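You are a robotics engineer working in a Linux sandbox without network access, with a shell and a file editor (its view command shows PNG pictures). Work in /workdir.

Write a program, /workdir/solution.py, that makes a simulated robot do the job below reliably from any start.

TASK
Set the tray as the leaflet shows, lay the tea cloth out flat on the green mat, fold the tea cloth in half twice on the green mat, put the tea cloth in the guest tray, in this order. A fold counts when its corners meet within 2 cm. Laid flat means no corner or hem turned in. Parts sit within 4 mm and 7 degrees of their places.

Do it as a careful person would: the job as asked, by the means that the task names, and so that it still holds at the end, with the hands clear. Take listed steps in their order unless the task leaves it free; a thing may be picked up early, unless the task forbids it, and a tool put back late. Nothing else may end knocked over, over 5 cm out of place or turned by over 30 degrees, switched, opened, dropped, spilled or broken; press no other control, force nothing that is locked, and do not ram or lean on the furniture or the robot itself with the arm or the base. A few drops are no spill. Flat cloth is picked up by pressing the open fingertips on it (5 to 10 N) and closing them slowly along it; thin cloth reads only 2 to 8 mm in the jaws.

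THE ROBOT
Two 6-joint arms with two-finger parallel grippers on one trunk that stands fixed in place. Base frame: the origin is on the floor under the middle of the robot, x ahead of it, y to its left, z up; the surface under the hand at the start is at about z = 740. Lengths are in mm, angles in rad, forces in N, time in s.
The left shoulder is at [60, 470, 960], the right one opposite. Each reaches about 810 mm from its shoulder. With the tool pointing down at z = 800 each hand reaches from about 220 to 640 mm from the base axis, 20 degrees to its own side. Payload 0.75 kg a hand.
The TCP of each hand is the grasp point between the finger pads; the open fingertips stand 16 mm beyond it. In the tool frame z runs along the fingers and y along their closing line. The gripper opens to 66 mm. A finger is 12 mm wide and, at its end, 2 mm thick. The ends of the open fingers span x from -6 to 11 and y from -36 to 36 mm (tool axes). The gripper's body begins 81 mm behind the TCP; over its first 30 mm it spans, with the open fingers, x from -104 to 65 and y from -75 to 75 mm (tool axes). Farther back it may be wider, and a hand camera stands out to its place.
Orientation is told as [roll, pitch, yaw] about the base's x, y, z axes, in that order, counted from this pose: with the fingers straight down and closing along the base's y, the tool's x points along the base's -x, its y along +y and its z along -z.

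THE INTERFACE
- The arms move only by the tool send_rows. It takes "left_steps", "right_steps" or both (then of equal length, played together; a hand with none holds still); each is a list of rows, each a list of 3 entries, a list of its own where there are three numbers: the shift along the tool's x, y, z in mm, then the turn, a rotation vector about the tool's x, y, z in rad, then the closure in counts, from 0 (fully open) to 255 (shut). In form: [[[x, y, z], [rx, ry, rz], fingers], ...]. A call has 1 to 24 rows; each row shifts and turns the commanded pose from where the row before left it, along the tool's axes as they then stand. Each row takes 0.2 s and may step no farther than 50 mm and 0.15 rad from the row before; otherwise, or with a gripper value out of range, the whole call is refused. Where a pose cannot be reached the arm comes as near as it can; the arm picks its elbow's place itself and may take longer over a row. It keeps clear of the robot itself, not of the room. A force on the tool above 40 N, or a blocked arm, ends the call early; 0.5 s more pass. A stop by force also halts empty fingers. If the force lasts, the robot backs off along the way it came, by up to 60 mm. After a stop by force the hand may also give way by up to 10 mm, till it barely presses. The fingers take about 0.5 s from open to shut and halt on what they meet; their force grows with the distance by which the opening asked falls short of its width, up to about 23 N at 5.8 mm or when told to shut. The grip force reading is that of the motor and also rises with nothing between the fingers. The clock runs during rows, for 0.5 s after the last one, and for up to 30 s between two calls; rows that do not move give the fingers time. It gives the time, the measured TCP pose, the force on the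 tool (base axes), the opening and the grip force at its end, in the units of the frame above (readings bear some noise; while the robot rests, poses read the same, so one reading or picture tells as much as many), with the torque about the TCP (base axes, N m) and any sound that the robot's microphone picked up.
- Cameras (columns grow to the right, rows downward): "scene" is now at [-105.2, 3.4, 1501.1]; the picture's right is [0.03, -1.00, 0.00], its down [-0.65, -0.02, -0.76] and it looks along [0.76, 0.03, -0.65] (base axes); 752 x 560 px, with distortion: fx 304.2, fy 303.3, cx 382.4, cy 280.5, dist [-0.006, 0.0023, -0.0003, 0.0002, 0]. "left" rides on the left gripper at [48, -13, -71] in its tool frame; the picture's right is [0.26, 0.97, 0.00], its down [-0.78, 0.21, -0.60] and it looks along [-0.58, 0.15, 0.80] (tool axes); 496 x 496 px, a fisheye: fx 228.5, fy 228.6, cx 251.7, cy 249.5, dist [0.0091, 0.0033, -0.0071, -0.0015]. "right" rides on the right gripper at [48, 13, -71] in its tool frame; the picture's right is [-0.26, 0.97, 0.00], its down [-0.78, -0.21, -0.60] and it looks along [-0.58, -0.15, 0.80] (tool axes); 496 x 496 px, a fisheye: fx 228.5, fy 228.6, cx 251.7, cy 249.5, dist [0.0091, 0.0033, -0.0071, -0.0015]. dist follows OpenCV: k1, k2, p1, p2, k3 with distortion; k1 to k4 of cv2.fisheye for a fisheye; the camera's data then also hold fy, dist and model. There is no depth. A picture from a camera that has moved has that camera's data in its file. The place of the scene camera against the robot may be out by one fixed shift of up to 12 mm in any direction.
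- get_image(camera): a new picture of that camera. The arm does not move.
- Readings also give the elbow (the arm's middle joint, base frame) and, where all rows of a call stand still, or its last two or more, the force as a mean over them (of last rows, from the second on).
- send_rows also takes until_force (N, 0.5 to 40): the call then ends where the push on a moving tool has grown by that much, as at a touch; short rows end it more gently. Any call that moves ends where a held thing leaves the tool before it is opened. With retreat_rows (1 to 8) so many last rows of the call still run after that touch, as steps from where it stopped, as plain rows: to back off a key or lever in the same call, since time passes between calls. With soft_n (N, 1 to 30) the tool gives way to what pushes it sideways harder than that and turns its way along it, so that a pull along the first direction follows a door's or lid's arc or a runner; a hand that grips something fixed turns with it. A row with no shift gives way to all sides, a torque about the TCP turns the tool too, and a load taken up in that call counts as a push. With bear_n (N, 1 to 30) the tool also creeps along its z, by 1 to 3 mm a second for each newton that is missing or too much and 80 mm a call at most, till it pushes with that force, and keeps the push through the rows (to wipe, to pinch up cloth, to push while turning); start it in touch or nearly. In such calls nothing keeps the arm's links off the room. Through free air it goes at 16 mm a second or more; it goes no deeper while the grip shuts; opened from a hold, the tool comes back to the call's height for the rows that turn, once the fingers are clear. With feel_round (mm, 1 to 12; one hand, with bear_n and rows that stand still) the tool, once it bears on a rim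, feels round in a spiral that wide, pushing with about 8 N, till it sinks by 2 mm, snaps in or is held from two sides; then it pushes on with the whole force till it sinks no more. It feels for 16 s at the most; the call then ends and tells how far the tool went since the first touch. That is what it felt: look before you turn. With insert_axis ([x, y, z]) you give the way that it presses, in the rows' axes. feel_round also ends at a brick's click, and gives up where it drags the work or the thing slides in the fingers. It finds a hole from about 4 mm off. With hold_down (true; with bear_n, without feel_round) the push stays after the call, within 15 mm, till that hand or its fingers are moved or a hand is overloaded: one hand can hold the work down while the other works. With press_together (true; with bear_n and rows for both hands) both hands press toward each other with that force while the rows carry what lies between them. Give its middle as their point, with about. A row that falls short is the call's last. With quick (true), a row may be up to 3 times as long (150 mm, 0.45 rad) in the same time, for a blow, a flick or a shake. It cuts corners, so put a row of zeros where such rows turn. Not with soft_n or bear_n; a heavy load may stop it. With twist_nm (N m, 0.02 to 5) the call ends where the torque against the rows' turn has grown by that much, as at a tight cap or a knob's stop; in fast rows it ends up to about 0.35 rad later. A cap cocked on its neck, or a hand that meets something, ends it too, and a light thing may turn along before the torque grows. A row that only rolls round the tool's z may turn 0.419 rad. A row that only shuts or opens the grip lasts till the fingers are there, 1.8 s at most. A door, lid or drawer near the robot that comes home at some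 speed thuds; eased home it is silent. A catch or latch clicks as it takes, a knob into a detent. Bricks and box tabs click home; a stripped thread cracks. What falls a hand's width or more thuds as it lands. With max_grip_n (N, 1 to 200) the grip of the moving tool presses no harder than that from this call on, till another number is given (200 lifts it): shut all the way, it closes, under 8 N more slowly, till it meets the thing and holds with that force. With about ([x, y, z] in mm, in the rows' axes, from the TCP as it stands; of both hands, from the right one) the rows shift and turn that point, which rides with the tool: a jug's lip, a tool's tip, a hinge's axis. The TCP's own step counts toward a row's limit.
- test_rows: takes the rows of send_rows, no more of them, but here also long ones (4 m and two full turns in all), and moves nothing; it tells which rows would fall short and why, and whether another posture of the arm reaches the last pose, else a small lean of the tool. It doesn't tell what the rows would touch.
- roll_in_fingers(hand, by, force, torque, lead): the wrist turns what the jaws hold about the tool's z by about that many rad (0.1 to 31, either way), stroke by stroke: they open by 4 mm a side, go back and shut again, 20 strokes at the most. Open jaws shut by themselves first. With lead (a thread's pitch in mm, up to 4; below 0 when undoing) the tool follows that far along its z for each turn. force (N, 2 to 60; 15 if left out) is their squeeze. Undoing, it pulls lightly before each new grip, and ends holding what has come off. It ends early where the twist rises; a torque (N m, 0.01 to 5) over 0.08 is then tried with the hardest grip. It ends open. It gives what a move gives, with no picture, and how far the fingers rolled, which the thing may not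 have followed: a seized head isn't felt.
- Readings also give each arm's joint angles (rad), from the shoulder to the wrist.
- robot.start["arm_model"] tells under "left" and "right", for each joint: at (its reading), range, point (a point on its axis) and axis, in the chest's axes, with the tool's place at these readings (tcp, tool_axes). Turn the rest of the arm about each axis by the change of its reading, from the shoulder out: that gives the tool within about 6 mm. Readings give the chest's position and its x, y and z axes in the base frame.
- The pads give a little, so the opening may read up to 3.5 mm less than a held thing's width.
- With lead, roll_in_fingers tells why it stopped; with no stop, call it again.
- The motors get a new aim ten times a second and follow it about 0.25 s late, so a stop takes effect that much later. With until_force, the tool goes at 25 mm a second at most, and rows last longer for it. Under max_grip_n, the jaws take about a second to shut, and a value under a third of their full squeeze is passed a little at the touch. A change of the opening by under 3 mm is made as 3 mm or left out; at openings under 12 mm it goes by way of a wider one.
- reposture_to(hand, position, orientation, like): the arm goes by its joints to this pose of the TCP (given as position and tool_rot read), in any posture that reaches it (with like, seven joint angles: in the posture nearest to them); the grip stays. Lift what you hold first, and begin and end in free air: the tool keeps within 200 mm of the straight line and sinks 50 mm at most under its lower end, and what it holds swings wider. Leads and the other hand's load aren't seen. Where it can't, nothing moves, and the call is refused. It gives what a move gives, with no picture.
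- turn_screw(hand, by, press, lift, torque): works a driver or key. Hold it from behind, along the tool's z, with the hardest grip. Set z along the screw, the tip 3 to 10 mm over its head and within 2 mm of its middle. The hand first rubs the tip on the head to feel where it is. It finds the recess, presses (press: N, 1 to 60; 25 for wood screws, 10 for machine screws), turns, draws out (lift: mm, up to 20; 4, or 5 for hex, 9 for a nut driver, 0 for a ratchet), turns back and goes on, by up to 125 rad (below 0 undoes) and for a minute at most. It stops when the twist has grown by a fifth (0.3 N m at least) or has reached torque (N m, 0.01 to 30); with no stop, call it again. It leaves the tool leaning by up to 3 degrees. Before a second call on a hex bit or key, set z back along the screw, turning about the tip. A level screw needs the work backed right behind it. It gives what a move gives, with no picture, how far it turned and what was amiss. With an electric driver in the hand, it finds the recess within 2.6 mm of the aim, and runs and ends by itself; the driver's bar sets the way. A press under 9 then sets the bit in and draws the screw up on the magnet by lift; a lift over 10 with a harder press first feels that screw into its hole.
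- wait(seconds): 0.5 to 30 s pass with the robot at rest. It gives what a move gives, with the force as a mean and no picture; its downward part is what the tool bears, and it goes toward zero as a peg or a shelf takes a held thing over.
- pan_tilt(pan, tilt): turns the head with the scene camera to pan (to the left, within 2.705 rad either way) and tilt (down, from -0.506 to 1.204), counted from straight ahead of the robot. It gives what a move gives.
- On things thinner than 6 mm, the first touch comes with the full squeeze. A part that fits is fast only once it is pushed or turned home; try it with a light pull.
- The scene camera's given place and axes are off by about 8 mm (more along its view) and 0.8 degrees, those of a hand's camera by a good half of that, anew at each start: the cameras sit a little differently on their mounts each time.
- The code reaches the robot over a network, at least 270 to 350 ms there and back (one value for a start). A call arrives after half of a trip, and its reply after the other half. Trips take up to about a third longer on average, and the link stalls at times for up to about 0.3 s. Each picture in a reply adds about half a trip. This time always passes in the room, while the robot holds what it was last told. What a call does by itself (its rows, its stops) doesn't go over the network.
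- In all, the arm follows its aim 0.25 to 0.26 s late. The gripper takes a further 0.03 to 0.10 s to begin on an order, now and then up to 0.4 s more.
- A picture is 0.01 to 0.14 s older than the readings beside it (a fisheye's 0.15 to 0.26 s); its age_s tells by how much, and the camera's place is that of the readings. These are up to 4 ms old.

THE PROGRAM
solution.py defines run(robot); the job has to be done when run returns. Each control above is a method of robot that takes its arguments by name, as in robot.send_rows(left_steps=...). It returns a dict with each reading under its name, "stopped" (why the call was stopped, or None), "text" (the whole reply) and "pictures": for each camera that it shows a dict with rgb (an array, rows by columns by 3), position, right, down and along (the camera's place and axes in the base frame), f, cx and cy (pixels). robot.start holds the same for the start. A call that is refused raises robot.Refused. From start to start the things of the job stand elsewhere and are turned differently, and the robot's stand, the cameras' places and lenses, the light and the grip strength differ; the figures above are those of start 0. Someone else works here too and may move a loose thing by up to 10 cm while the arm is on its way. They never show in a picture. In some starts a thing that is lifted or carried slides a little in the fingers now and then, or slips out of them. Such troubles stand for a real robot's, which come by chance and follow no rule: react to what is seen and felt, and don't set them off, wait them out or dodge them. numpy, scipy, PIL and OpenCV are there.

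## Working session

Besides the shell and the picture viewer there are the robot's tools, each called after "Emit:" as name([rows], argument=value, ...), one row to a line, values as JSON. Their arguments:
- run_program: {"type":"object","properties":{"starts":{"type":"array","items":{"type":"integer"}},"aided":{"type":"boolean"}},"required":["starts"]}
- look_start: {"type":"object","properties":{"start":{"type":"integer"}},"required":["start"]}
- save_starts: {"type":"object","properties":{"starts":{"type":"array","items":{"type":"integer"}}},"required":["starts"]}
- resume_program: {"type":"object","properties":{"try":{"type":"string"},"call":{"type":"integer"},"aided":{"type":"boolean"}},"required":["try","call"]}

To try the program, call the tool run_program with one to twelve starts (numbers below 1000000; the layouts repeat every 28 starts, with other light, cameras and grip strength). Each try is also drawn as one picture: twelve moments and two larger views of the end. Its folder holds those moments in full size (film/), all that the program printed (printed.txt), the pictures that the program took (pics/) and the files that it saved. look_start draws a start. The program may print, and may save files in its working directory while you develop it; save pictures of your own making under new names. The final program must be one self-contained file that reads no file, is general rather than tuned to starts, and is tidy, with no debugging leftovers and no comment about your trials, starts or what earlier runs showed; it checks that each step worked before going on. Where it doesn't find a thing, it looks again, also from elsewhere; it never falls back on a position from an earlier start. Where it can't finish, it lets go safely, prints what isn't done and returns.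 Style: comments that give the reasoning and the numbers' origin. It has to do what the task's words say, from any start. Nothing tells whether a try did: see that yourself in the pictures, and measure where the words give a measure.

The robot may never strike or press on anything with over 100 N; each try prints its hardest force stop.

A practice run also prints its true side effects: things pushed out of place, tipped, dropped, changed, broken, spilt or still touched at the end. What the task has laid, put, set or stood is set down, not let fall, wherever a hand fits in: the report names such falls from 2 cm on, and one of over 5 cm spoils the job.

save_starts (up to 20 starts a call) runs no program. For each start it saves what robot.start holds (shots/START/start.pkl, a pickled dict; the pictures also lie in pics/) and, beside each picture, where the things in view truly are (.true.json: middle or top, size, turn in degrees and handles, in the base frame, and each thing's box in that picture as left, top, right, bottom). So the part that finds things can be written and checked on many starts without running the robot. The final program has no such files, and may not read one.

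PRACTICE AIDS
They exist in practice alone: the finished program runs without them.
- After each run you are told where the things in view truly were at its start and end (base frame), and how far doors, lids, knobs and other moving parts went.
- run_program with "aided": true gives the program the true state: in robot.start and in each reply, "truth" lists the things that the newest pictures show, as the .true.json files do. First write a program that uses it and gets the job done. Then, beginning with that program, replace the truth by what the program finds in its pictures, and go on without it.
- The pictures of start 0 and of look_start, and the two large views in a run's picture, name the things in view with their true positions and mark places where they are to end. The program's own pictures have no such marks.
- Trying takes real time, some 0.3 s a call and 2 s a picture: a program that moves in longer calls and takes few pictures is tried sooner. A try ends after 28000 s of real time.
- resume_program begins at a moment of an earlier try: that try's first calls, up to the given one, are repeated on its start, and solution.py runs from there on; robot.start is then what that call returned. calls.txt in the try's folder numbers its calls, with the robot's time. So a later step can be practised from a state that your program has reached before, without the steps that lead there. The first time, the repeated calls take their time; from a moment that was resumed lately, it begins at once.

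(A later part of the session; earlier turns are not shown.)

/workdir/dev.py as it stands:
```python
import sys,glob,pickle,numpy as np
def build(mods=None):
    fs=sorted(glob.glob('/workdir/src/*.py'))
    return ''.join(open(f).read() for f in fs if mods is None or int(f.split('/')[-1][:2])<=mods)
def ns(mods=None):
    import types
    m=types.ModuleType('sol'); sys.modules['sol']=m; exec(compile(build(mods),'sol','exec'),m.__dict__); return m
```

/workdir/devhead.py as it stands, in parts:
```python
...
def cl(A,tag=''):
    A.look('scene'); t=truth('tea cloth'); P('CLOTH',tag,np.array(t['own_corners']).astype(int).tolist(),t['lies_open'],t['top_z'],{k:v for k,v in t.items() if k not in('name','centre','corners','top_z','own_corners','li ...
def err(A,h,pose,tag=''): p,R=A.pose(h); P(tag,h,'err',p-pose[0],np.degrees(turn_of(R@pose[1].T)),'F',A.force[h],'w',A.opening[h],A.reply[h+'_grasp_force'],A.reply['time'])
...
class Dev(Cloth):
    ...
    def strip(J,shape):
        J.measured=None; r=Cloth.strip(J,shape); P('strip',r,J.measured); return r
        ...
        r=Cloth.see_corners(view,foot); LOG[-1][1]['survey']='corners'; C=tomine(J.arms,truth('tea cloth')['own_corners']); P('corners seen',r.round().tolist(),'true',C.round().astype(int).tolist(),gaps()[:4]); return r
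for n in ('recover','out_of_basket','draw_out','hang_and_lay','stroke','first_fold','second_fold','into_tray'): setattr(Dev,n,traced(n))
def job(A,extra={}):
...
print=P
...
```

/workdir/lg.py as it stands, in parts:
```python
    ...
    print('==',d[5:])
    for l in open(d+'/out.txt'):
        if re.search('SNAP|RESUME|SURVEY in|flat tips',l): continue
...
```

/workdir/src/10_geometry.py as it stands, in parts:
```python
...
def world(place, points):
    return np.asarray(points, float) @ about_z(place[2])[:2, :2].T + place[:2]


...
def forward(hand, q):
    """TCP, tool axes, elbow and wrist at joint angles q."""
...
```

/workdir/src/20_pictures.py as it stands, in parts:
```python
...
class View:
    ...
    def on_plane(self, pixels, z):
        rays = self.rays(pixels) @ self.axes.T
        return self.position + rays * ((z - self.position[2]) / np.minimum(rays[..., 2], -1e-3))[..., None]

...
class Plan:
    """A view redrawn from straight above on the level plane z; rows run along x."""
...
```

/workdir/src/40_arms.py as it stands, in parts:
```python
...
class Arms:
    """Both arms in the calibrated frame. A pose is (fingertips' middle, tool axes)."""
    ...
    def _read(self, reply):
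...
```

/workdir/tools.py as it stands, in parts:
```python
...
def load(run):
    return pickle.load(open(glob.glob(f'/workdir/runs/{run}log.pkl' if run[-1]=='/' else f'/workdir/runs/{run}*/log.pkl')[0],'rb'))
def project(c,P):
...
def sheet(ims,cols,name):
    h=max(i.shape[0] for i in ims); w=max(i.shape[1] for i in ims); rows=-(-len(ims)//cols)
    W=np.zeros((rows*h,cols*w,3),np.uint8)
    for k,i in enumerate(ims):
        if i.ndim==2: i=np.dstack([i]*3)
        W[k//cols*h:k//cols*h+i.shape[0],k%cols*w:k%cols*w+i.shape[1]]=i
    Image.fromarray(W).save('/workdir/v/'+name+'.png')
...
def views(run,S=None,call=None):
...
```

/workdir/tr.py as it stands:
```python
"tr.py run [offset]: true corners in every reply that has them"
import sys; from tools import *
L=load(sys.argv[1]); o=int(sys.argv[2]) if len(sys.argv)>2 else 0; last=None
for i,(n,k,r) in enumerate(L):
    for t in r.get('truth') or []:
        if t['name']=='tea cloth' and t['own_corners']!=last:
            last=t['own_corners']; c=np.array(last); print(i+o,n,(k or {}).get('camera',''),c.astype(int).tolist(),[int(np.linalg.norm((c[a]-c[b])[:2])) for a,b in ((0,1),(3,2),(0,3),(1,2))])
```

Emit:
run_program(starts=[1,2,8,9,14,16,17,18,21,22,24,26], aided=true)

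```text
start 1: the program ran to its end; ended at 725 s after 303 calls; force stops 0; side effects: gt basket was pushed out of place; picture: runs/083_start1/film.png
truly, at the start (base frame, mm): drip bowl middle [536.0, 140.0, 755.0], turned -33.0 degrees; tea mug middle [731.0, 277.0, 777.0], turned 37.0 degrees; tea infuser middle [547.0, 336.0, 764.0], turned -108.0 degrees; mug lid middle [690.0, 407.0, 754.0], turned 83.0 degrees; tea cloth middle [384.0, 235.0, 760.0], its own corners [[303.0, 311.0, 750.0], [321.0, 142.0, 749.0], [456.0, 152.0, 745.0], [458.0, 329.0, 745.0]], 32% lying open; green mat top [465.0, -70.0, 740.0], turned -90.0 degrees; tray top [413.0, -400.0, 746.0], turned -90.0 degrees; bamboo basket middle [386.0, 236.0, 755.0], turned -86.0 degrees
truly, at the end (base frame, mm): drip bowl middle [534.0, 145.0, 755.0], turned -36.0 degrees; tea mug middle [731.0, 277.0, 777.0], turned 37.0 degrees; tea infuser middle [547.0, 336.0, 764.0], turned -108.0 degrees; mug lid middle [690.0, 407.0, 754.0], turned 83.0 degrees; tea cloth middle [368.0, -64.0, 752.0], its own corners [[460.0, 33.0, 748.0], [392.0, -27.0, 741.0], [308.0, -177.0, 741.0], [494.0, -152.0, 746.0]], 44% lying open; green mat top [465.0, -70.0, 740.0], turned -90.0 degrees; tray top [413.0, -400.0, 746.0], turned -90.0 degrees; guest tray middle [460.0, -400.0, 748.0], turned 180.0 degrees

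start 2: the program ran to its end; ended at 734 s after 284 calls; force stops 0; side effects: none; picture: runs/083_start2/film.png
truly, at the start (base frame, mm): drip bowl middle [573.0, 312.0, 755.0], turned -35.0 degrees; tea mug middle [638.0, 443.0, 777.0], turned 71.0 degrees; tea infuser middle [712.0, 342.0, 764.0], turned 13.0 degrees; mug lid middle [548.0, 469.0, 754.0], turned -72.0 degrees; tea cloth middle [367.0, 293.0, 760.0], its own corners [[287.0, 369.0, 750.0], [302.0, 200.0, 749.0], [437.0, 209.0, 745.0], [442.0, 386.0, 745.0]], 32% lying open; green mat top [415.0, 80.0, 740.0], turned -90.0 degrees; tray top [363.0, -250.0, 746.0], turned -90.0 degrees; bamboo basket middle [368.0, 294.0, 755.0], turned -87.0 degrees; guest tray middle [410.0, -250.0, 748.0], turned -180.0 degrees
truly, at the end (base frame, mm): drip bowl middle [573.0, 312.0, 755.0], turned -35.0 degrees; tea mug middle [638.0, 443.0, 777.0], turned 71.0 degrees; tea infuser middle [712.0, 342.0, 764.0], turned 13.0 degrees; mug lid middle [548.0, 469.0, 754.0], turned -72.0 degrees; tea cloth middle [524.0, 46.0, 753.0], its own corners [[614.0, 31.0, 808.0], [550.0, 13.0, 741.0], [432.0, 73.0, 741.0], [582.0, 56.0, 768.0]], 23% lying open; green mat top [415.0, 80.0, 740.0], turned -90.0 degrees; tray top [363.0, -250.0, 746.0], turned -90.0 degrees; red tin middle [360.0, -920.0, 750.0], turned -90.0 degrees; bamboo basket middle [393.0, 322.0, 755.0], turned -77.0 degrees; tea cake middle [480.0, -930.0, 750.0], turned -90.0 degrees

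start 8: the program ran to its end; ended at 754 s after 235 calls; force stops 0; side effects: none; picture: runs/083_start8/film.png
truly, at the start (base frame, mm): drip bowl middle [688.0, 400.0, 755.0], turned 149.0 degrees; tea mug middle [639.0, 197.0, 777.0], turned -136.0 degrees; tea infuser middle [722.0, 298.0, 764.0], turned -75.0 degrees; mug lid middle [509.0, 395.0, 754.0], turned -118.0 degrees; tea cloth middle [381.0, 159.0, 760.0], its own corners [[287.0, 217.0, 750.0], [337.0, 55.0, 749.0], [467.0, 91.0, 745.0], [435.0, 265.0, 745.0]], 32% lying open; green mat top [465.0, -70.0, 740.0], turned -90.0 degrees; tray top [413.0, -400.0, 746.0], turned -90.0 degrees; bamboo basket middle [382.0, 160.0, 755.0], turned -75.0 degrees; guest tray middle [460.0, -400.0, 748.0], turned 180.0 degrees
truly, at the end (base frame, mm): drip bowl middle [688.0, 400.0, 755.0], turned 149.0 degrees; tea mug middle [639.0, 197.0, 777.0], turned -136.0 degrees; tea infuser middle [722.0, 298.0, 764.0], turned -75.0 degrees; mug lid middle [509.0, 395.0, 754.0], turned -118.0 degrees; tea cloth middle [334.0, -106.0, 747.0], its own corners [[421.0, 5.0, 744.0], [298.0, -267.0, 744.0], [332.0, -273.0, 741.0], [395.0, 10.0, 748.0]], 37% lying open; green mat top [465.0, -70.0, 740.0], turned -90.0 degrees; tray top [413.0, -400.0, 746.0], turned -90.0 degrees; guest tray middle [460.0, -400.0, 748.0], turned 180.0 degrees

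start 9: the program ran to its end; ended at 765 s after 189 calls; force stops 0; side effects: none; picture: runs/083_start9/film.png
truly, at the start (base frame, mm): drip bowl middle [526.0, 368.0, 755.0], turned 5.0 degrees; tea mug middle [691.0, 249.0, 777.0], turned 165.0 degrees; tea infuser middle [639.0, 360.0, 764.0], turned 148.0 degrees; mug lid middle [521.0, 493.0, 754.0], turned 139.0 degrees; tea cloth middle [376.0, 328.0, 760.0], its own corners [[295.0, 403.0, 750.0], [313.0, 234.0, 749.0], [448.0, 244.0, 745.0], [450.0, 422.0, 745.0]], 33% lying open; green mat top [465.0, 30.0, 740.0], turned -90.0 degrees; tray top [413.0, -300.0, 746.0], turned -90.0 degrees; bamboo basket middle [378.0, 328.0, 755.0], turned -86.0 degrees
truly, at the end (base frame, mm): drip bowl middle [526.0, 368.0, 755.0], turned 5.0 degrees; tea mug middle [691.0, 249.0, 777.0], turned 165.0 degrees; tea infuser middle [639.0, 360.0, 764.0], turned 148.0 degrees; mug lid middle [521.0, 493.0, 754.0], turned 139.0 degrees; tea cloth middle [426.0, 125.0, 752.0], its own corners [[353.0, 304.0, 745.0], [374.0, 164.0, 741.0], [442.0, -42.0, 744.0], [477.0, 211.0, 741.0]], 45% lying open; green mat top [465.0, 30.0, 740.0], turned -90.0 degrees; tray top [413.0, -300.0, 746.0], turned -90.0 degrees; bamboo basket middle [378.0, 328.0, 755.0], turned -86.0 degrees; red tin middle [410.0, -970.0, 750.0], turned -90.0 degrees

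start 14: the program ran to its end; ended at 736 s after 260 calls; force stops 0; side effects: none; picture: runs/083_start14/film.png
truly, at the start (base frame, mm): drip bowl middle [545.0, 394.0, 755.0], turned 175.0 degrees; tea mug middle [604.0, 204.0, 777.0], turned -75.0 degrees; tea infuser middle [726.0, 281.0, 764.0], turned 142.0 degrees; mug lid middle [609.0, 306.0, 754.0], turned -152.0 degrees; tea cloth middle [392.0, 307.0, 760.0], its own corners [[312.0, 383.0, 750.0], [327.0, 214.0, 749.0], [462.0, 222.0, 745.0], [467.0, 399.0, 745.0]], 32% lying open; green mat top [465.0, -70.0, 740.0], turned -90.0 degrees; tray top [413.0, -400.0, 746.0], turned -90.0 degrees; bamboo basket middle [394.0, 307.0, 755.0], turned -87.0 degrees
truly, at the end (base frame, mm): drip bowl middle [545.0, 394.0, 755.0], turned 175.0 degrees; tea mug middle [604.0, 204.0, 777.0], turned -75.0 degrees; tea infuser middle [726.0, 281.0, 764.0], turned 142.0 degrees; mug lid middle [609.0, 306.0, 754.0], turned -152.0 degrees; tea cloth middle [443.0, -54.0, 743.0], its own corners [[300.0, -203.0, 743.0], [517.0, -139.0, 742.0], [594.0, 87.0, 741.0], [314.0, 78.0, 741.0]], 90% lying open; green mat top [465.0, -70.0, 740.0], turned -90.0 degrees; tray top [413.0, -400.0, 746.0], turned -90.0 degrees; guest tray middle [460.0, -400.0, 748.0], turned 180.0 degrees; bamboo basket middle [394.0, 307.0, 755.0], turned -87.0 degrees

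start 16: the program ran to its end; ended at 770 s after 281 calls; force stops 0; side effects: none; picture: runs/083_start16/film.png
truly, at the start (base frame, mm): drip bowl middle [581.0, 385.0, 755.0], turned -160.0 degrees; tea mug middle [623.0, 260.0, 777.0], turned -115.0 degrees; tea infuser middle [754.0, 381.0, 764.0], turned 43.0 degrees; mug lid middle [689.0, 485.0, 754.0], turned 38.0 degrees; tea cloth middle [388.0, 286.0, 760.0], its own corners [[310.0, 364.0, 750.0], [322.0, 195.0, 749.0], [457.0, 200.0, 745.0], [465.0, 377.0, 745.0]], 32% lying open; green mat top [465.0, 30.0, 740.0], turned -90.0 degrees; tray top [413.0, -300.0, 746.0], turned -90.0 degrees; bamboo basket middle [390.0, 286.0, 755.0], turned -88.0 degrees; guest tray middle [460.0, -300.0, 748.0], turned 180.0 degrees
truly, at the end (base frame, mm): drip bowl middle [581.0, 385.0, 755.0], turned -160.0 degrees; tea mug middle [623.0, 260.0, 777.0], turned -115.0 degrees; tea infuser middle [754.0, 381.0, 764.0], turned 43.0 degrees; mug lid middle [689.0, 485.0, 754.0], turned 38.0 degrees; tea cloth middle [468.0, 12.0, 742.0], its own corners [[320.0, -139.0, 746.0], [591.0, -122.0, 741.0], [616.0, 155.0, 742.0], [319.0, 146.0, 741.0]], 97% lying open; green mat top [465.0, 30.0, 740.0], turned -90.0 degrees; tray top [413.0, -300.0, 746.0], turned -90.0 degrees; red tin middle [410.0, -970.0, 750.0], turned -90.0 degrees; bamboo basket middle [390.0, 286.0, 755.0], turned -88.0 degrees

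start 17: the program ran to its end; ended at 756 s after 210 calls; force stops 0; side effects: none; picture: runs/083_start17/film.png
truly, at the start (base frame, mm): drip bowl middle [535.0, 477.0, 755.0], turned 147.0 degrees; tea mug middle [664.0, 272.0, 777.0], turned 97.0 degrees; tea infuser middle [578.0, 272.0, 764.0], turned 132.0 degrees; mug lid middle [695.0, 392.0, 754.0], turned -105.0 degrees; tea cloth middle [386.0, 272.0, 760.0], its own corners [[329.0, 367.0, 750.0], [299.0, 200.0, 749.0], [431.0, 172.0, 745.0], [483.0, 342.0, 745.0]], 32% lying open; green mat top [465.0, -20.0, 740.0], turned -90.0 degrees; tray top [413.0, -350.0, 746.0], turned -90.0 degrees; bamboo basket middle [387.0, 272.0, 755.0], turned -102.0 degrees; guest tray middle [460.0, -350.0, 748.0], turned 180.0 degrees
truly, at the end (base frame, mm): drip bowl middle [535.0, 477.0, 755.0], turned 147.0 degrees; tea mug middle [664.0, 272.0, 777.0], turned 97.0 degrees; tea infuser middle [578.0, 272.0, 764.0], turned 132.0 degrees; mug lid middle [695.0, 392.0, 754.0], turned -105.0 degrees; tea cloth middle [426.0, 69.0, 752.0], its own corners [[359.0, 247.0, 745.0], [355.0, 118.0, 741.0], [473.0, -81.0, 749.0], [475.0, 158.0, 741.0]], 44% lying open; green mat top [465.0, -20.0, 740.0], turned -90.0 degrees; tray top [413.0, -350.0, 746.0], turned -90.0 degrees; guest tray middle [460.0, -350.0, 748.0], turned 180.0 degrees

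start 18: the program ran to its end; ended at 712 s after 290 calls; force stops 0; side effects: none; picture: runs/083_start18/film.png
truly, at the start (base frame, mm): drip bowl middle [587.0, 402.0, 755.0], turned -148.0 degrees; tea mug middle [741.0, 437.0, 777.0], turned -61.0 degrees; tea infuser middle [753.0, 345.0, 764.0], turned 76.0 degrees; mug lid middle [627.0, 505.0, 754.0], turned -81.0 degrees; tea cloth middle [397.0, 379.0, 760.0], its own corners [[301.0, 433.0, 750.0], [359.0, 273.0, 749.0], [487.0, 315.0, 745.0], [446.0, 488.0, 745.0]], 32% lying open; green mat top [465.0, 30.0, 740.0], turned -90.0 degrees; tray top [413.0, -300.0, 746.0], turned -90.0 degrees; bamboo basket middle [399.0, 380.0, 755.0], turned -72.0 degrees
truly, at the end (base frame, mm): drip bowl middle [587.0, 402.0, 755.0], turned -148.0 degrees; tea mug middle [741.0, 437.0, 777.0], turned -61.0 degrees; tea infuser middle [753.0, 345.0, 764.0], turned 76.0 degrees; mug lid middle [627.0, 505.0, 754.0], turned -81.0 degrees; tea cloth middle [384.0, 8.0, 750.0], its own corners [[275.0, 111.0, 744.0], [373.0, -97.0, 741.0], [370.0, -135.0, 745.0], [494.0, 107.0, 741.0]], 44% lying open; green mat top [465.0, 30.0, 740.0], turned -90.0 degrees; tray top [413.0, -300.0, 746.0], turned -90.0 degrees; bamboo basket middle [399.0, 380.0, 755.0], turned -72.0 degrees; red tin middle [410.0, -970.0, 750.0], turned -90.0 degrees

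start 21: the program ran to its end; ended at 735 s after 291 calls; force stops 0; side effects: none; picture: runs/083_start21/film.png
truly, at the start (base frame, mm): drip bowl middle [590.0, 265.0, 755.0], turned -100.0 degrees; tea mug middle [434.0, 447.0, 777.0], turned 85.0 degrees; tea infuser middle [701.0, 355.0, 764.0], turned -9.0 degrees; mug lid middle [588.0, 360.0, 754.0], turned -70.0 degrees; tea cloth middle [378.0, 235.0, 760.0], its own corners [[308.0, 321.0, 750.0], [303.0, 151.0, 749.0], [438.0, 143.0, 745.0], [464.0, 318.0, 745.0]], 32% lying open; green mat top [465.0, -70.0, 740.0], turned -90.0 degrees; tray top [413.0, -400.0, 746.0], turned -90.0 degrees; bamboo basket middle [380.0, 235.0, 755.0], turned -94.0 degrees
truly, at the end (base frame, mm): drip bowl middle [590.0, 265.0, 755.0], turned -100.0 degrees; tea mug middle [434.0, 447.0, 777.0], turned 85.0 degrees; tea infuser middle [701.0, 355.0, 764.0], turned -9.0 degrees; mug lid middle [588.0, 360.0, 754.0], turned -70.0 degrees; tea cloth middle [393.0, -405.0, 756.0], its own corners [[478.0, -319.0, 749.0], [478.0, -342.0, 748.0], [467.0, -365.0, 756.0], [462.0, -369.0, 747.0]], 28% lying open; green mat top [465.0, -70.0, 740.0], turned -90.0 degrees; tray top [413.0, -400.0, 746.0], turned -90.0 degrees; guest tray middle [460.0, -400.0, 748.0], turned -180.0 degrees

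start 22: the program ran to its end; ended at 705 s after 279 calls; force stops 0; side effects: none; picture: runs/083_start22/film.png
truly, at the start (base frame, mm): drip bowl middle [605.0, 271.0, 755.0], turned -81.0 degrees; tea mug middle [740.0, 322.0, 777.0], turned 99.0 degrees; tea infuser middle [618.0, 445.0, 764.0], turned -53.0 degrees; mug lid middle [527.0, 377.0, 754.0], turned 92.0 degrees; tea cloth middle [361.0, 362.0, 760.0], its own corners [[282.0, 439.0, 750.0], [296.0, 270.0, 749.0], [430.0, 276.0, 745.0], [437.0, 454.0, 745.0]], 32% lying open; green mat top [465.0, 30.0, 740.0], turned -90.0 degrees; tray top [413.0, -300.0, 746.0], turned -90.0 degrees; bamboo basket middle [363.0, 362.0, 755.0], turned -88.0 degrees
truly, at the end (base frame, mm): drip bowl middle [605.0, 271.0, 755.0], turned -81.0 degrees; tea mug middle [740.0, 322.0, 777.0], turned 99.0 degrees; tea infuser middle [618.0, 445.0, 764.0], turned -53.0 degrees; mug lid middle [527.0, 377.0, 754.0], turned 92.0 degrees; tea cloth middle [562.0, 30.0, 750.0], its own corners [[650.0, -89.0, 757.0], [654.0, 78.0, 741.0], [645.0, 86.0, 745.0], [554.0, 34.0, 741.0]], 32% lying open; green mat top [465.0, 30.0, 740.0], turned -90.0 degrees; tray top [413.0, -300.0, 746.0], turned -90.0 degrees; bamboo basket middle [363.0, 362.0, 755.0], turned -88.0 degrees; red tin middle [410.0, -970.0, 750.0], turned -90.0 degrees

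start 24: the simulator could not run this start; take another

start 26: the program ran to its end; ended at 720 s after 290 calls; force stops 0; side effects: none; picture: runs/083_start26/film.png
truly, at the start (base frame, mm): drip bowl middle [605.0, 430.0, 755.0], turned 135.0 degrees; tea mug middle [540.0, 234.0, 777.0], turned -115.0 degrees; tea infuser middle [593.0, 332.0, 764.0], turned 91.0 degrees; mug lid middle [712.0, 299.0, 754.0], turned 69.0 degrees; tea cloth middle [365.0, 235.0, 760.0], its own corners [[289.0, 315.0, 750.0], [296.0, 145.0, 749.0], [431.0, 147.0, 745.0], [445.0, 324.0, 745.0]], 32% lying open; green mat top [465.0, -70.0, 740.0], turned -90.0 degrees; tray top [413.0, -400.0, 746.0], turned -90.0 degrees; bamboo basket middle [367.0, 235.0, 755.0], turned -90.0 degrees; guest tray middle [460.0, -400.0, 748.0], turned 180.0 degrees
truly, at the end (base frame, mm): drip bowl middle [605.0, 430.0, 755.0], turned 135.0 degrees; tea mug middle [540.0, 234.0, 777.0], turned -115.0 degrees; tea infuser middle [593.0, 332.0, 764.0], turned 91.0 degrees; mug lid middle [712.0, 299.0, 754.0], turned 69.0 degrees; tea cloth middle [435.0, -37.0, 745.0], its own corners [[315.0, -182.0, 745.0], [571.0, -150.0, 741.0], [569.0, 40.0, 741.0], [306.0, 77.0, 742.0]], 76% lying open; green mat top [465.0, -70.0, 740.0], turned -90.0 degrees; tray top [413.0, -400.0, 746.0], turned -90.0 degrees; guest tray middle [460.0, -400.0, 748.0], turned 180.0 degrees
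```

```bash
cd /workdir; cat > sm.py <<'EOF'
"sm.py run [start]: short account"
import sys,glob,re
for d in sorted(glob.glob(f'runs/{sys.argv[1]}_start*'),key=lambda d:int(d.split('start')[1])):
    if len(sys.argv)>2 and d.split('start')[1] not in sys.argv[2].split(','): continue
    o=[]
    for l in open(d+'/out.txt'):
        m=re.match(r'\[(\d+)\] (.*)',l)
        if not m:
            if 'Error' in l or 'Trouble' in l: o.append('!!'+l.strip()[:70])
            continue
        n,t=m.groups(); w=t.split()
        if w[0]=='SURVEY':
            k=re.search(r'area (\S+) (lack (\S+)|box \d+ \d+) (\S+)',t); g=eval(t[t.rindex('['):])
            o.append('%s%s'%(k[4][1:] if k[4][0]=='0' else k[4],'/L'+k[3] if k[3] else '')+(str(g).replace(' ','') if w[1] in('second_fold','into_tray') else str(sorted(g)[:2]).replace(' ','') if w[1]=='first_fold' else '')+('@'+n if w[1] in ('first_fold','second_fold') else ''))
        elif w[0]=='>': o.append({'hang_and_lay':'H'+''.join(x[0] for x in w[2:4]),'stroke':'s','out_of_basket':'B','draw_out':'D','first_fold':'F1','second_fold':'F2','into_tray':'T','recover':'R(%s@%s)'%(' '.join(w[2:])[-38:],n)}.get(w[1],w[1]))
        elif w[0] in('strip','packet') and w[1]=='None': o.append('no-'+w[0])
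        elif w[0] in('DONE','real'): o.append(t)
    print(d[5:],' '.join(o))
EOF
python3 sm.py 083
```

```text
083_start1 .32 .32 B .42 D .43 HTT .48 HTF .32 HTF R(r of the tea cloth is not where it was@117) .32 HTF R(r of the tea cloth is not where it was@127) .32 HTF R(r of the tea cloth is not where it was@137) .32 HTF R(r of the tea cloth is not where it was@147) .32 HTF .35 HTF .33 HTT .32 HTT R(r of the tea cloth is not where it was@243) .32 HTT R(r of the tea cloth is not where it was@253) .32 HTF R(r of the tea cloth is not where it was@263) .32 HTT R(r of the tea cloth is not where it was@273) .32 HTF .44 !!if J.arms.reply['time']>globals().get('LIMIT',1e9): raise TimeoutError !!TimeoutError real 1516.88
083_start2 .32 .32 B .40 D .44 HTT .58 HTF R( can't reach where the cloth has to go@111) .35 HTF R( can't reach where the cloth has to go@131) .30 HTF .37 HTF .40 HTT .41 HTF .28 D .27 D .30 D .23 !!if J.arms.reply['time']>globals().get('LIMIT',1e9): raise TimeoutError !!TimeoutError real 1625.49
083_start8 .32 .32 B .47 D .55 HTT .92/L3.7 s .98/L1.2 s 1.00/L0.3 F1 .52[2,6]@121 s .52 F2 R(the hands would touch each other@160) .41 no-strip .41 HTF .37 !!if J.arms.reply['time']>globals().get('LIMIT',1e9): raise TimeoutError !!TimeoutError real 1098.88
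083_start9 .33 .33 B .45 HFT R(r of the tea cloth is not where it was@68) .45 HFT R(r of the tea cloth is not where it was@105) .45 HFT R(r of the tea cloth is not where it was@139) .45 HFT R(r of the tea cloth is not where it was@172) .45 !!if J.arms.reply['time']>globals().get('LIMIT',1e9): raise TimeoutError !!TimeoutError real 651.99
083_start14 .32 .32 B .40 HTF .40 HFT .80 HTF .65 HFT .76 HTT R(r of the tea cloth is not where it was@159) .76 HTT .84/L6.8 s .89/L5.0 s .90/L4.5 s .93/L3.2 s .90/L4.2 s .96/L2.4 s .94/L2.9 HTT .90 !!if J.arms.reply['time']>globals().get('LIMIT',1e9): raise TimeoutError !!TimeoutError real 1251.59
083_start16 .32 .32 B .43 D .50 HTF R( can't reach where the cloth has to go@96) .32 HTF R(r of the tea cloth is not where it was@108) .32 HTT .41 HFT .81 HFT .80 HFT .81 HTT .95 HTT .97 !!if J.arms.reply['time']>globals().get('LIMIT',1e9): raise TimeoutError !!TimeoutError real 1333.03
083_start17 .32 .32 B .44 HTT R(r of the tea cloth is not where it was@51) .44 HFT R(r of the tea cloth is not where it was@60) .44 HTT R(r of the tea cloth is not where it was@69) .44 HFT R(r of the tea cloth is not where it was@92) .44 HTT R(r of the tea cloth is not where it was@115) .44 HFT R(r of the tea cloth is not where it was@138) .44 HTT R(r of the tea cloth is not where it was@161) .44 HTT R(r of the tea cloth is not where it was@169) .44 HFT R(r of the tea cloth is not where it was@192) .44 !!if J.arms.reply['time']>globals().get('LIMIT',1e9): raise TimeoutError !!TimeoutError real 721.38
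083_start18 .32 .32 B .49 HTT .53 HTT R( can't be lifted from where it is held@82) .57 HTT .77 HTT .71 HFT .81 HTT .88/L5.0 s .97/L2.0 s .98/L1.4 s .99/L1.0 F1 .50[6,11]@214 no-strip .50[6,11]@216 HTT .39 HFT .43 HTF .44 !!if J.arms.reply['time']>globals().get('LIMIT',1e9): raise TimeoutError !!TimeoutError real 1427.72
083_start21 .32 .32 B .47 HFT .48 HTT .71 HTT .80 HTF .49 HFT .72 HTT .88/L5.0 s .95/L2.0 s .97/L1.3 s .98/L1.1 s .97/L1.0 F1 .50[7,8]@219 F2 .28[6,127,43,151,158,38]@255 no-strip T .27[10,2,37,27,37,28] no-strip T .28[23,6,52,25,47,31] !!if J.arms.reply['time']>globals().get('LIMIT',1e9): raise TimeoutError !!TimeoutError real 1503.23
083_start22 .32 .32 B .44 HTT .57 HFT .90/L4.2 s .97/L1.4 s .97/L1.6 s .98/L1.2 s .98/L1.9 s .97/L1.6 HTT .92/L3.1 s .96/L1.3 s .98/L0.4 F1 .51[3,26]@191 F2 R(the strip's free end does not lie flat@241) .36 no-strip .36 HTF R(r of the tea cloth is not where it was@252) .36 HFT .32 !!if J.arms.reply['time']>globals().get('LIMIT',1e9): raise TimeoutError !!TimeoutError real 1292.25Traceback (most recent call last):
  File "/workdir/sm.py", line 6, in <module>
    for l in open(d+'/out.txt'):
             ~~~~^^^^^^^^^^^^^^
FileNotFoundError: [Errno 2] No such file or directory: 'runs/083_start24/out.txt'
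```

```bash
cd /workdir; ls -la --time-style=full-iso runs/083_start24 runs/083_start24/* 2>&1 | tail -12; for d in runs/083_*; do echo $d $(stat -c %y $d/out.txt $d/film.png 2>/dev/null| cut -c12-19); done; python3 sm.py 083 26
```

```text
-rw-r--r-- 1 agent agent    270 1970-01-01 00:00:00.000000000 +0000 170_scene.json
-rw-r--r-- 1 agent agent 609536 1970-01-01 00:00:00.000000000 +0000 170_scene.png
-rw-r--r-- 1 agent agent    272 1970-01-01 00:00:00.000000000 +0000 173_left.json
-rw-r--r-- 1 agent agent 355529 1970-01-01 00:00:00.000000000 +0000 173_left.png
-rw-r--r-- 1 agent agent    271 1970-01-01 00:00:00.000000000 +0000 174_right.json
-rw-r--r-- 1 agent agent 315831 1970-01-01 00:00:00.000000000 +0000 174_right.png
-rw-r--r-- 1 agent agent    270 1970-01-01 00:00:00.000000000 +0000 194_scene.json
-rw-r--r-- 1 agent agent 609380 1970-01-01 00:00:00.000000000 +0000 194_scene.png
-rw-r--r-- 1 agent agent    270 1970-01-01 00:00:00.000000000 +0000 200_scene.json
-rw-r--r-- 1 agent agent 608089 1970-01-01 00:00:00.000000000 +0000 200_scene.png
-rw-r--r-- 1 agent agent    270 1970-01-01 00:00:00.000000000 +0000 221_scene.json
-rw-r--r-- 1 agent agent 611359 1970-01-01 00:00:00.000000000 +0000 221_scene.png
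runs/083_start1 12:57:37 00:00:00
runs/083_start14 12:53:14 00:00:00
runs/083_start16 12:54:05 00:00:00
runs/083_start17 12:44:23 00:00:00
runs/083_start18 12:55:39 00:00:00
runs/083_start2 12:58:58 00:00:00
runs/083_start21 12:56:55 00:00:00
runs/083_start22 12:53:24 00:00:00
runs/083_start24
runs/083_start26 12:56:03 00:00:00
runs/083_start8 12:50:41 00:00:00
runs/083_start9 12:43:10 00:00:00
083_start26 .32 .32 B .47 HTT R(ft hand): the held thing left the tool@58) .45 HTT .54 HFT .75 HFT .82 HTT .95/L2.7 s .98/L0.9 F1 .53[4,8]@186 F2 .31[26,188,202,101,75,211]@221 no-packet no-strip .31[26,188,202,101,75,211]@223 HTF .68 HTT .71 HTT .76 !!if J.arms.reply['time']>globals().get('LIMIT',1e9): raise TimeoutError !!TimeoutError real 1451.41
```

```bash
cd /workdir; cat > sv.py <<'EOF'
"sv.py run starts n: the first n surveys, top view"
import sys; from tools import *
import dev
S=dev.ns(); ims=[]; n0,n1=[int(x) for x in sys.argv[3].split(':')]
for s in sys.argv[2].split(','):
    run=f'{sys.argv[1]}_start{s}/'; V,c,_=views(run,S); L=load(run); row=[]; last=None
    for i,v in V.items():
        if 'survey' not in L[i][1] or v.name!='scene' or 'tea cloth' not in v.truth: continue
        T=v.truth; C=np.array(T['tea cloth']['own_corners'],float)
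        if last is not None and abs(C-last).max()<3: continue
        last=C.copy(); C[:,:2]=S.world(c.value['mat'],C[:,:2]-T['green mat']['top'][:2])
        p=S.Plan(v,c.value['mat'][:2]+[-10,60],(460,560),742,1.8); im=up(p.image,.6); h,w=im.shape[:2]
        for k,q in enumerate(C):
            r,cc=(v.on_plane(v.project(q),742)[:2]-p.origin)/1.8; cv2.circle(im,(int(w-1-cc),int(h-1-r)),4,[(255,0,0),(255,255,0),(0,255,255),(255,0,255)][k],1)
        cv2.putText(im,'%s:%d %s'%(s,i,L[i][1]['survey']),(3,14),0,.5,(255,255,0),1); row.append(im)
    row=row[n0:n1]; ims+=row+[np.zeros((5,5,3),np.uint8)]*(n1-n0-len(row))
sheet(ims,min(n1-n0,6),'a')
EOF
python3 sv.py 083 1,2,8,9,14,16 1:7 2>&1
```

```text
(no output)
```

View /workdir/v/a.png

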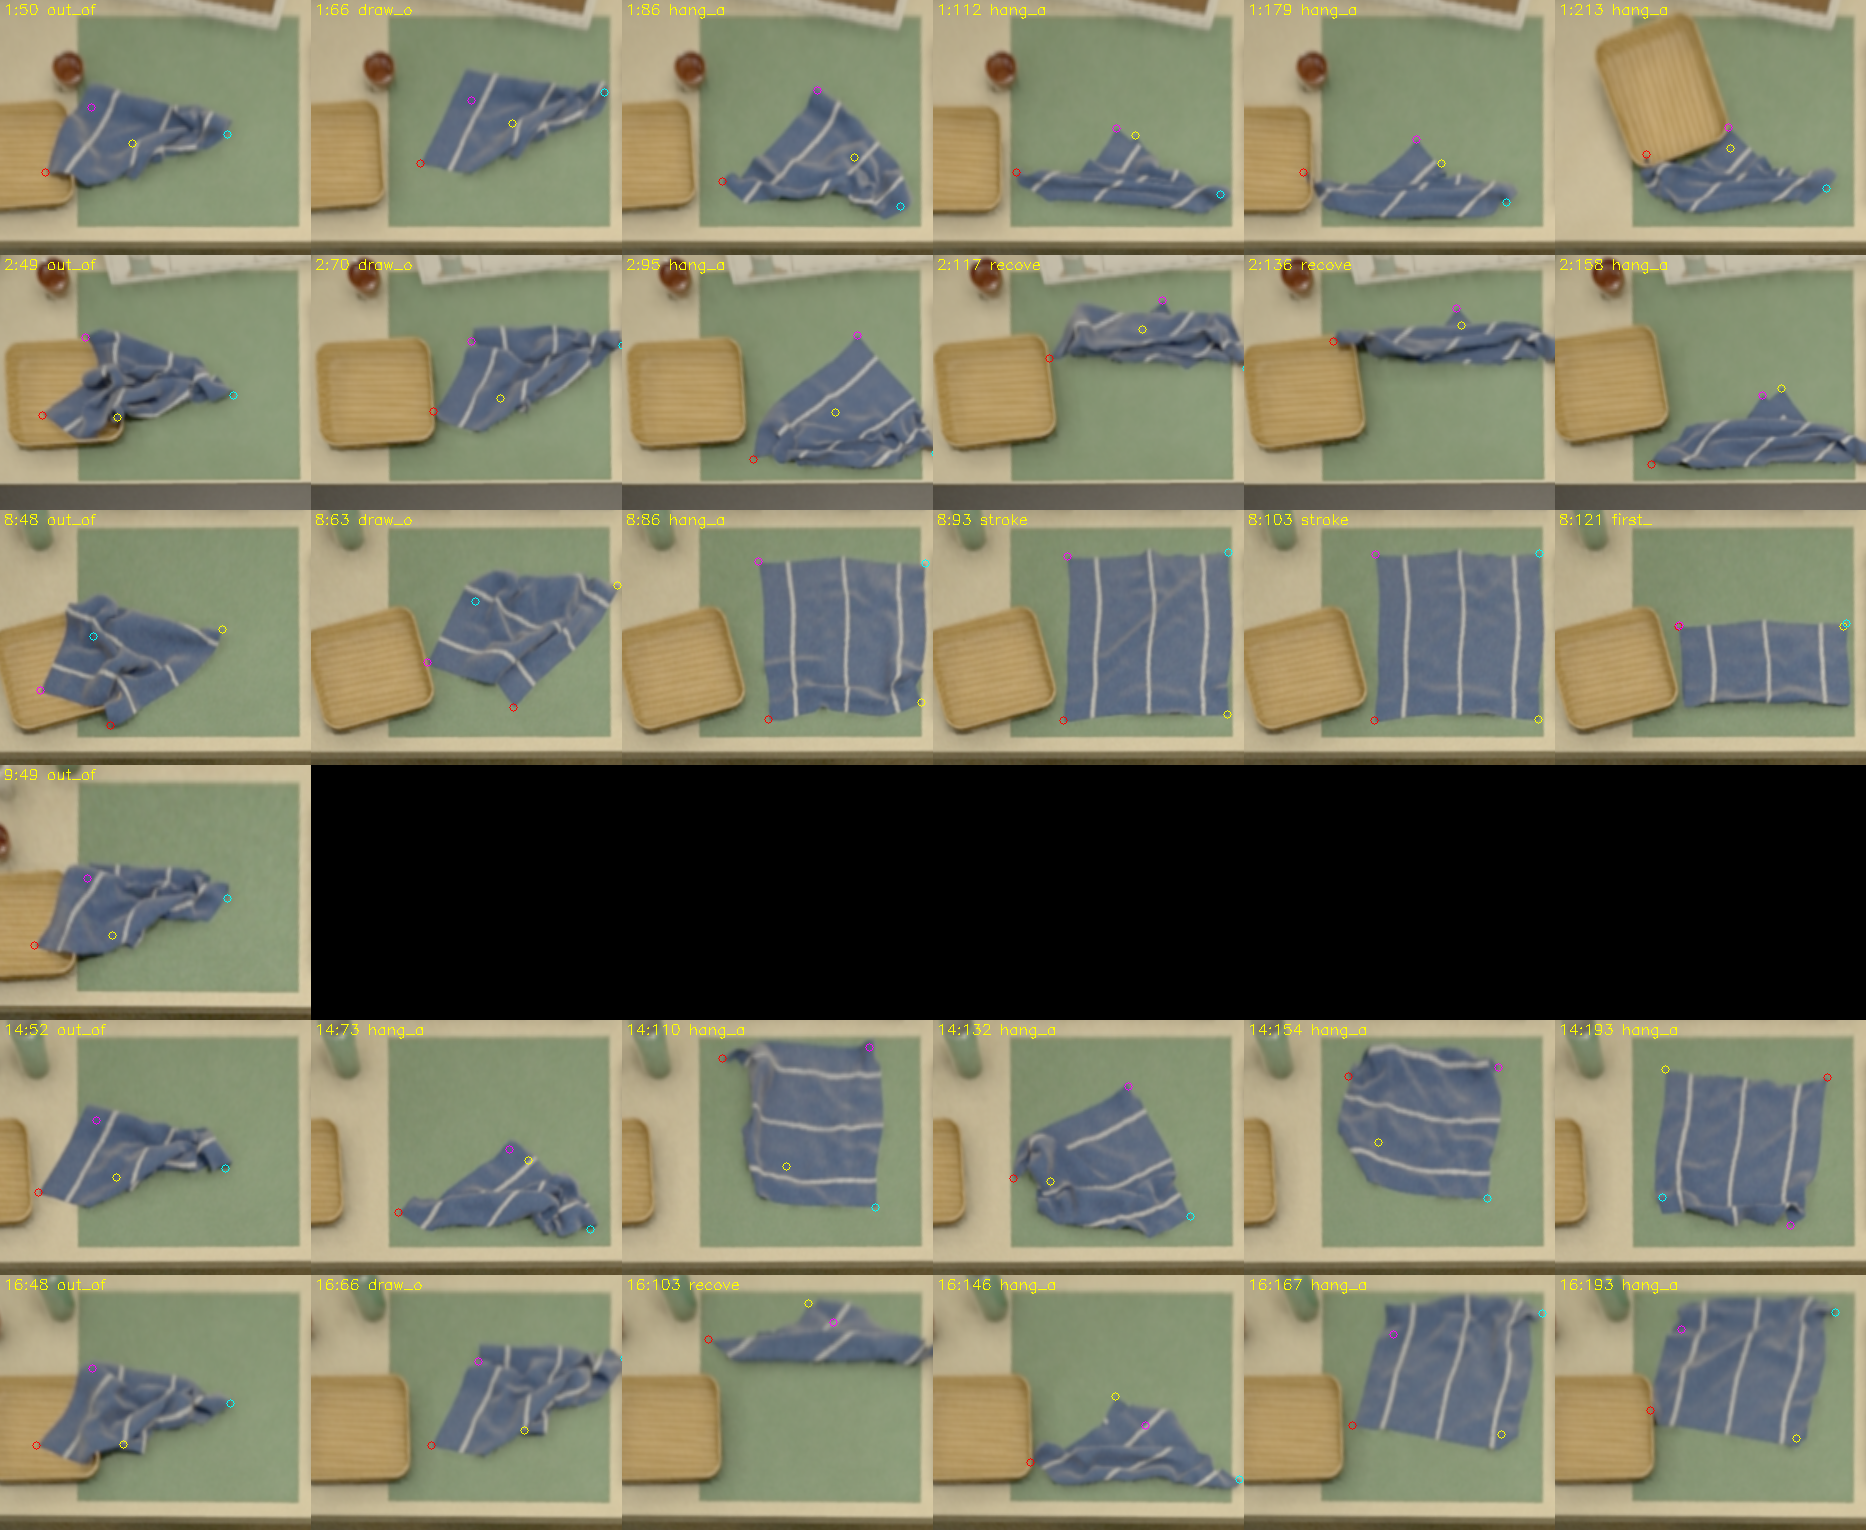

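```bash
cd /workdir; ls runs/083_start24 runs/083_start22; ls runs/083_start24/pics | grep png | tr '\n' ' '; tail -5 runs/083_start24/calls.txt 2>&1; python3 - <<'EOF'
from tools import *
fs=sorted(glob.glob('runs/083_start24/pics/*scene.png'))[-10:]
ims=[]
for f in fs:
    im=np.array(Image.open(f))[100:400,200:600,:3].copy(); cv2.putText(im,f[-13:-4],(3,14),0,.5,(255,255,0),1); ims.append(im)
sheet(ims,5,'a')
EOF
```

```text
runs/083_start22:
calls.txt
film
film.png
log.pkl
out.txt
pics
printed.txt
snap.pkl
solution.py

runs/083_start24:
pics
printed.txt
solution.py
000_left.png 000_right.png 000_scene.png 005_scene.png 009_left.png 010_right.png 014_left.png 015_right.png 019_left.png 020_right.png 024_left.png 025_right.png 028_left.png 030_right.png 034_left.png 035_right.png 038_scene.png 040_scene.png 044_left.png 061_scene.png 066_right.png 082_scene.png 087_left.png 088_right.png 115_scene.png 119_left.png 120_right.png 131_right.png 144_scene.png 148_left.png 149_right.png 170_scene.png 173_left.png 174_right.png 194_scene.png 200_scene.png 221_scene.png tail: cannot open 'runs/083_start24/calls.txt' for reading: No such file or directory
```

View /workdir/v/a.png

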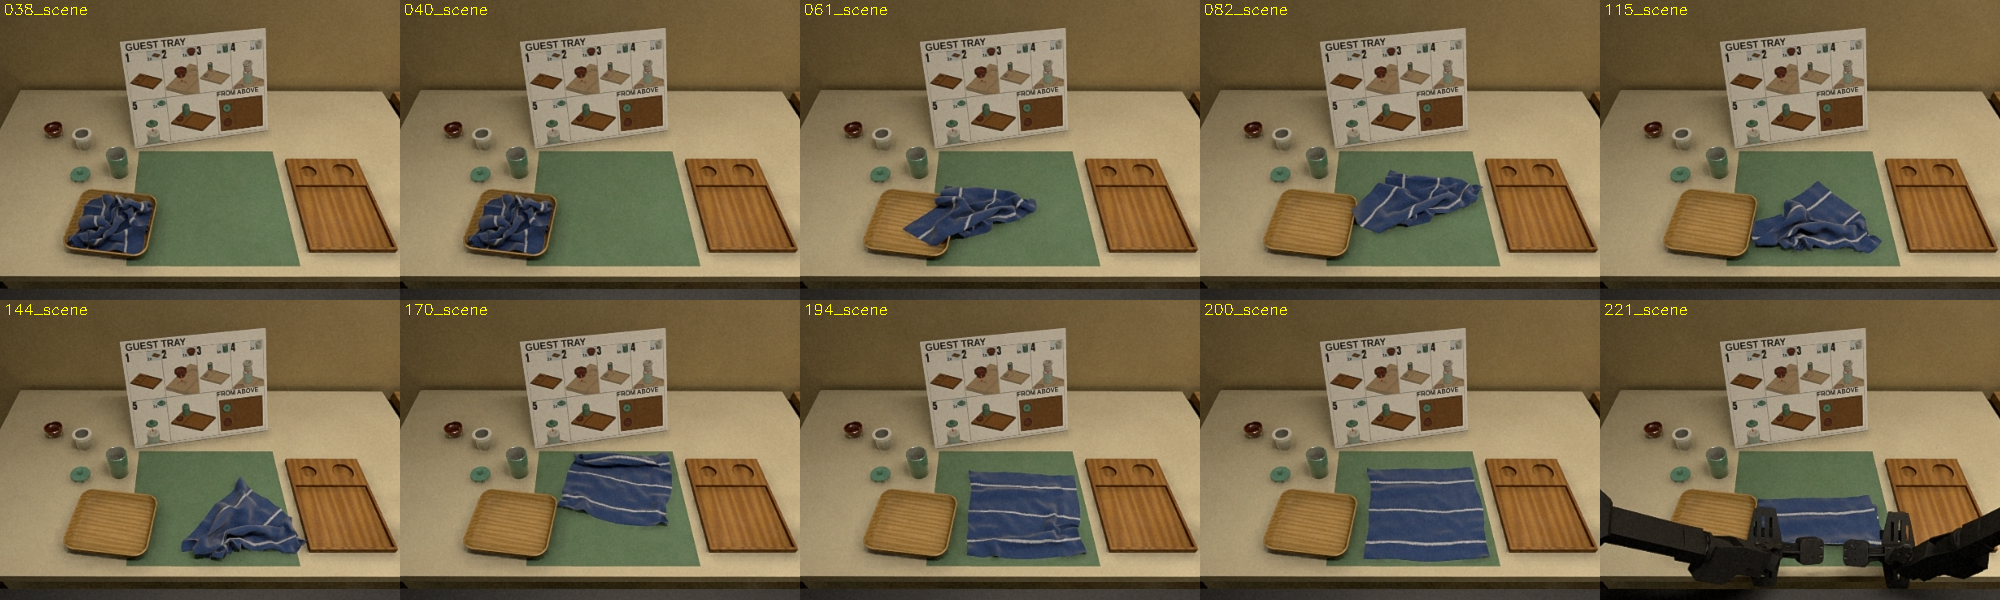

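```bash
cd /workdir; cat runs/083_start24/printed.txt | head; grep -h "TEXT\|STOP" runs/083_*/out.txt | cut -c1-200 | sed 's/^\[[0-9]*\] //; s/[0-9.]\+/N/g' | sort | uniq -c | sort -rn | head -20; grep -h "TEXT" runs/083_*/out.txt | head -8;  python3 - <<'EOF'
import json
print(open('/workdir/runs/083_start24/pics/221_scene.json').read())
EOF
ls runs/083_start22/pics | tail -8; tail -3 runs/083_start22/calls.txt
```

```text
     14 STOP stopped in row N (left hand): the force on the tool changed by as much as was asked; the commanded pose now li
     11 STOP stopped in row N (right hand): the force on the tool changed by as much as was asked; the commanded pose now l
      6 STOP stopped in row N (left hand): the held thing left the tool; the commanded pose is now the measured one
      2 TEXT left hand out of reach, approached as far as the arm can: row N (row N: the arm would meet the robot's body; short by N mm and N rad)
      2 STOP stopped in row N (right hand): the held thing left the tool; the commanded pose is now the measured one
      1 TEXT right hand out of reach, approached as far as the arm can: row N (row N: the arm would meet the robot's body; short by N mm and N rad)
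      1 TEXT right hand out of reach, approached as far as the arm can: row N (row N: the arm would meet the other arm; short by N mm and N rad)
[212] TEXT left hand out of reach, approached as far as the arm can: row 7 (row 7: the arm would meet the robot's body; short by 4.0 mm and 0.0 rad)
[217] TEXT right hand out of reach, approached as far as the arm can: row 7 (row 7: the arm would meet the robot's body; short by 4.0 mm and 0.0 rad)
[139] TEXT right hand out of reach, approached as far as the arm can: row 13 (row 13: the arm would meet the other arm; short by 4.0 mm and 0.0 rad)
[118] TEXT left hand out of reach, approached as far as the arm can: row 5 (row 5: the arm would meet the robot's body; short by 8.0 mm and 0.0 rad)
{"position": [-113.9, -0.2, 1487.1], "right": [-0.0017, -1.0, 0.0], "down": [-0.751, 0.0013, -0.6603], "along": [0.6603, -0.0011, -0.751], "f": 354.3, "cx": 382.4, "cy": 280.5, "fy": 353.2, "dist": [-0.006, 0.0023, -0.0003, 0.0002, 0], "model": "radial", "age_s": 0.016}
297_scene.json
297_scene.png
301_left.json
301_left.png
302_right.json
302_right.png
320_scene.json
320_scene.png
277 700.4 s send_rows
278 704.1 s send_rows
279 704.6 s get_image
```

```bash
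cd /workdir; python3 - <<'EOF' 2>&1
from tools import *
import dev; S=dev.ns(); np.set_printoptions(precision=2,suppress=True)
for d in sorted(glob.glob('runs/*/log.pkl')):
    o=d.replace('log.pkl','out.txt')
    try: t=open(o).read()
    except: continue
    if 'would meet' not in t: continue
    L=pickle.load(open(d,'rb'))
    for i,(n,k,r) in enumerate(L):
        if 'would meet' in r['text']:
            A=S.Arms.__new__(S.Arms); A.q={};A.opening={};A.force={}; A._read(r)
            print(d[5:17],i,[l[:6]+l[l.index('can:'):][:130] for l in r['text'].split('\n') if 'would meet' in l],{a:len(b) for a,b in k.items() if 'steps' in a})
            for h in S.HANDS:
                p,R,e,w=S.forward(h,A.q[h]); print('   ',h,p.round(),'elbow',e.round(),'wrist',w.round(),'x',R[:,0],'z',R[:,2])
EOF
python3 - <<'EOF'
import pickle
L=pickle.load(open('/workdir/runs/083_start8/log.pkl','rb'))
for i,(n,k,r) in enumerate(L):
    if 'would meet' in r['text']: print(r['text']); print(r.keys()); break
EOF
```

```text
069_start22/ 22 ["left hcan: row 6 (row 6: the arm would meet the robot's body; short by 6.0 mm and 0.0 rad)"] {'left_steps': 8, 'right_steps': 8}
    left [241. -53. 786.] elbow [ 133.  247. 1156.] wrist [206.  26. 966.] x [ 0.05  0.92 -0.39] z [ 0.17 -0.4  -0.9 ]
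    right [338. -80. 773.] elbow [ 220. -323. 1175.] wrist [ 339. -213.  922.] x [-1.    0.02  0.03] z [-0.01  0.67 -0.75]
083_start18/ 212 ["left hcan: row 7 (row 7: the arm would meet the robot's body; short by 4.0 mm and 0.0 rad)"] {'left_steps': 16, 'right_steps': 16}
    left [298. 145. 797.] elbow [ 119.  295. 1204.] wrist [169. 146. 949.] x [-0.05  1.   -0.05] z [ 0.65 -0.   -0.76]
    right [ 302. -125.  795.] elbow [ 121. -282. 1194.] wrist [ 173. -119.  947.] x [-0.05 -1.   -0.  ] z [ 0.64 -0.03 -0.76]
083_start21/ 217 ["right can: row 7 (row 7: the arm would meet the robot's body; short by 4.0 mm and 0.0 rad)"] {'left_steps': 16, 'right_steps': 16}
    left [309. 100. 802.] elbow [ 120.  272. 1185.] wrist [174.  96. 949.] x [0.   1.   0.03] z [ 0.68  0.02 -0.74]
    right [ 299. -154.  796.] elbow [ 119. -298. 1206.] wrist [ 166. -158.  944.] x [ 0.08 -1.    0.04] z [ 0.67  0.02 -0.75]
083_start26/ 139 ['right can: row 13 (row 13: the arm would meet the other arm; short by 4.0 mm and 0.0 rad)'] {'left_steps': 13, 'right_steps': 13}
    left [ 378. -129.  829.] elbow [ 180.  215. 1078.] wrist [302. -46. 995.] x [-0.6   0.58 -0.56] z [ 0.38 -0.41 -0.83]
    right [ 610. -160.  843.] elbow [ 276. -295. 1088.] wrist [ 500. -114. 1003.] x [-0.77  0.24 -0.6 ] z [ 0.55 -0.23 -0.8 ]
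083_start8/l 118 ["left hcan: row 5 (row 5: the arm would meet the robot's body; short by 8.0 mm and 0.0 rad)"] {'left_steps': 16, 'right_steps': 16}
    left [300.   9. 781.] elbow [ 121.  244. 1157.] wrist [172.  59. 927.] x [ 0.23  0.97 -0.13] z [ 0.64 -0.25 -0.73]
    right [ 314. -230.  790.] elbow [ 133. -323. 1218.] wrist [ 176. -237.  934.] x [ 0.08 -1.    0.03] z [ 0.69  0.03 -0.72]
time: 277.2
left_position: [299.5, 9.1, 781.5]
left_tool_rot: [0.749, -0.129, -1.803]
left_contact_force: [-0.1, -2.6, -1.7]
left_ft_torque: [0.02, 0.03, -0.06]
left_grip_width: 14.3
left_grasp_force: 0.1
left_joint angles: [1.306, 0.675, 0.0, 1.77, -1.3, 0.613, 0.641]
left_elbow: [121.1, 244.0, 1157.0]
left hand out of reach, approached as far as the arm can: row 5 (row 5: the arm would meet the robot's body; short by 8.0 mm and 0.0 rad)
right_position: [314.2, -230.3, 790.2]
right_tool_rot: [-0.768, 0.03, 1.651]
right_contact_force: [1.4, 1.0, -2.6]
right_ft_torque: [0.02, 0.04, 0.08]
right_grip_width: 14.3
right_grasp_force: 0.0
right_joint angles: [1.11, 0.37, 0.0, 2.445, -1.719, 0.661, 1.054]
right_elbow: [133.0, -323.1, 1218.0]
left joints allow a turn about the tool's z of: [0.349, -2.443]
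right joints allow a turn about the tool's z of: [1.92, -0.349]
chest position: [0.2, 0.0, 959.9]
chest axes: [[1.0, 0.0, 0.0], [0.0, 1.0, 0.0], [0.0, 0.0, 1.0]]
head pan, tilt: [0.0, 0.848]
dict_keys(['stopped', 'text', 'time', 'left_position', 'left_tool_rot', 'left_contact_force', 'left_ft_torque', 'left_grip_width', 'left_grasp_force', 'left_joint angles', 'left_elbow', 'left hand out of reach, approached as far as the arm can', 'right_position', 'right_tool_rot', 'right_contact_force', 'right_ft_torque', 'right_grip_width', 'right_grasp_force', 'right_joint angles', 'right_elbow', "left joints allow a turn about the tool's z of", "right joints allow a turn about the tool's z of", 'chest position', 'chest axes', 'head pan, tilt', 'truth', 'pictures'])
```

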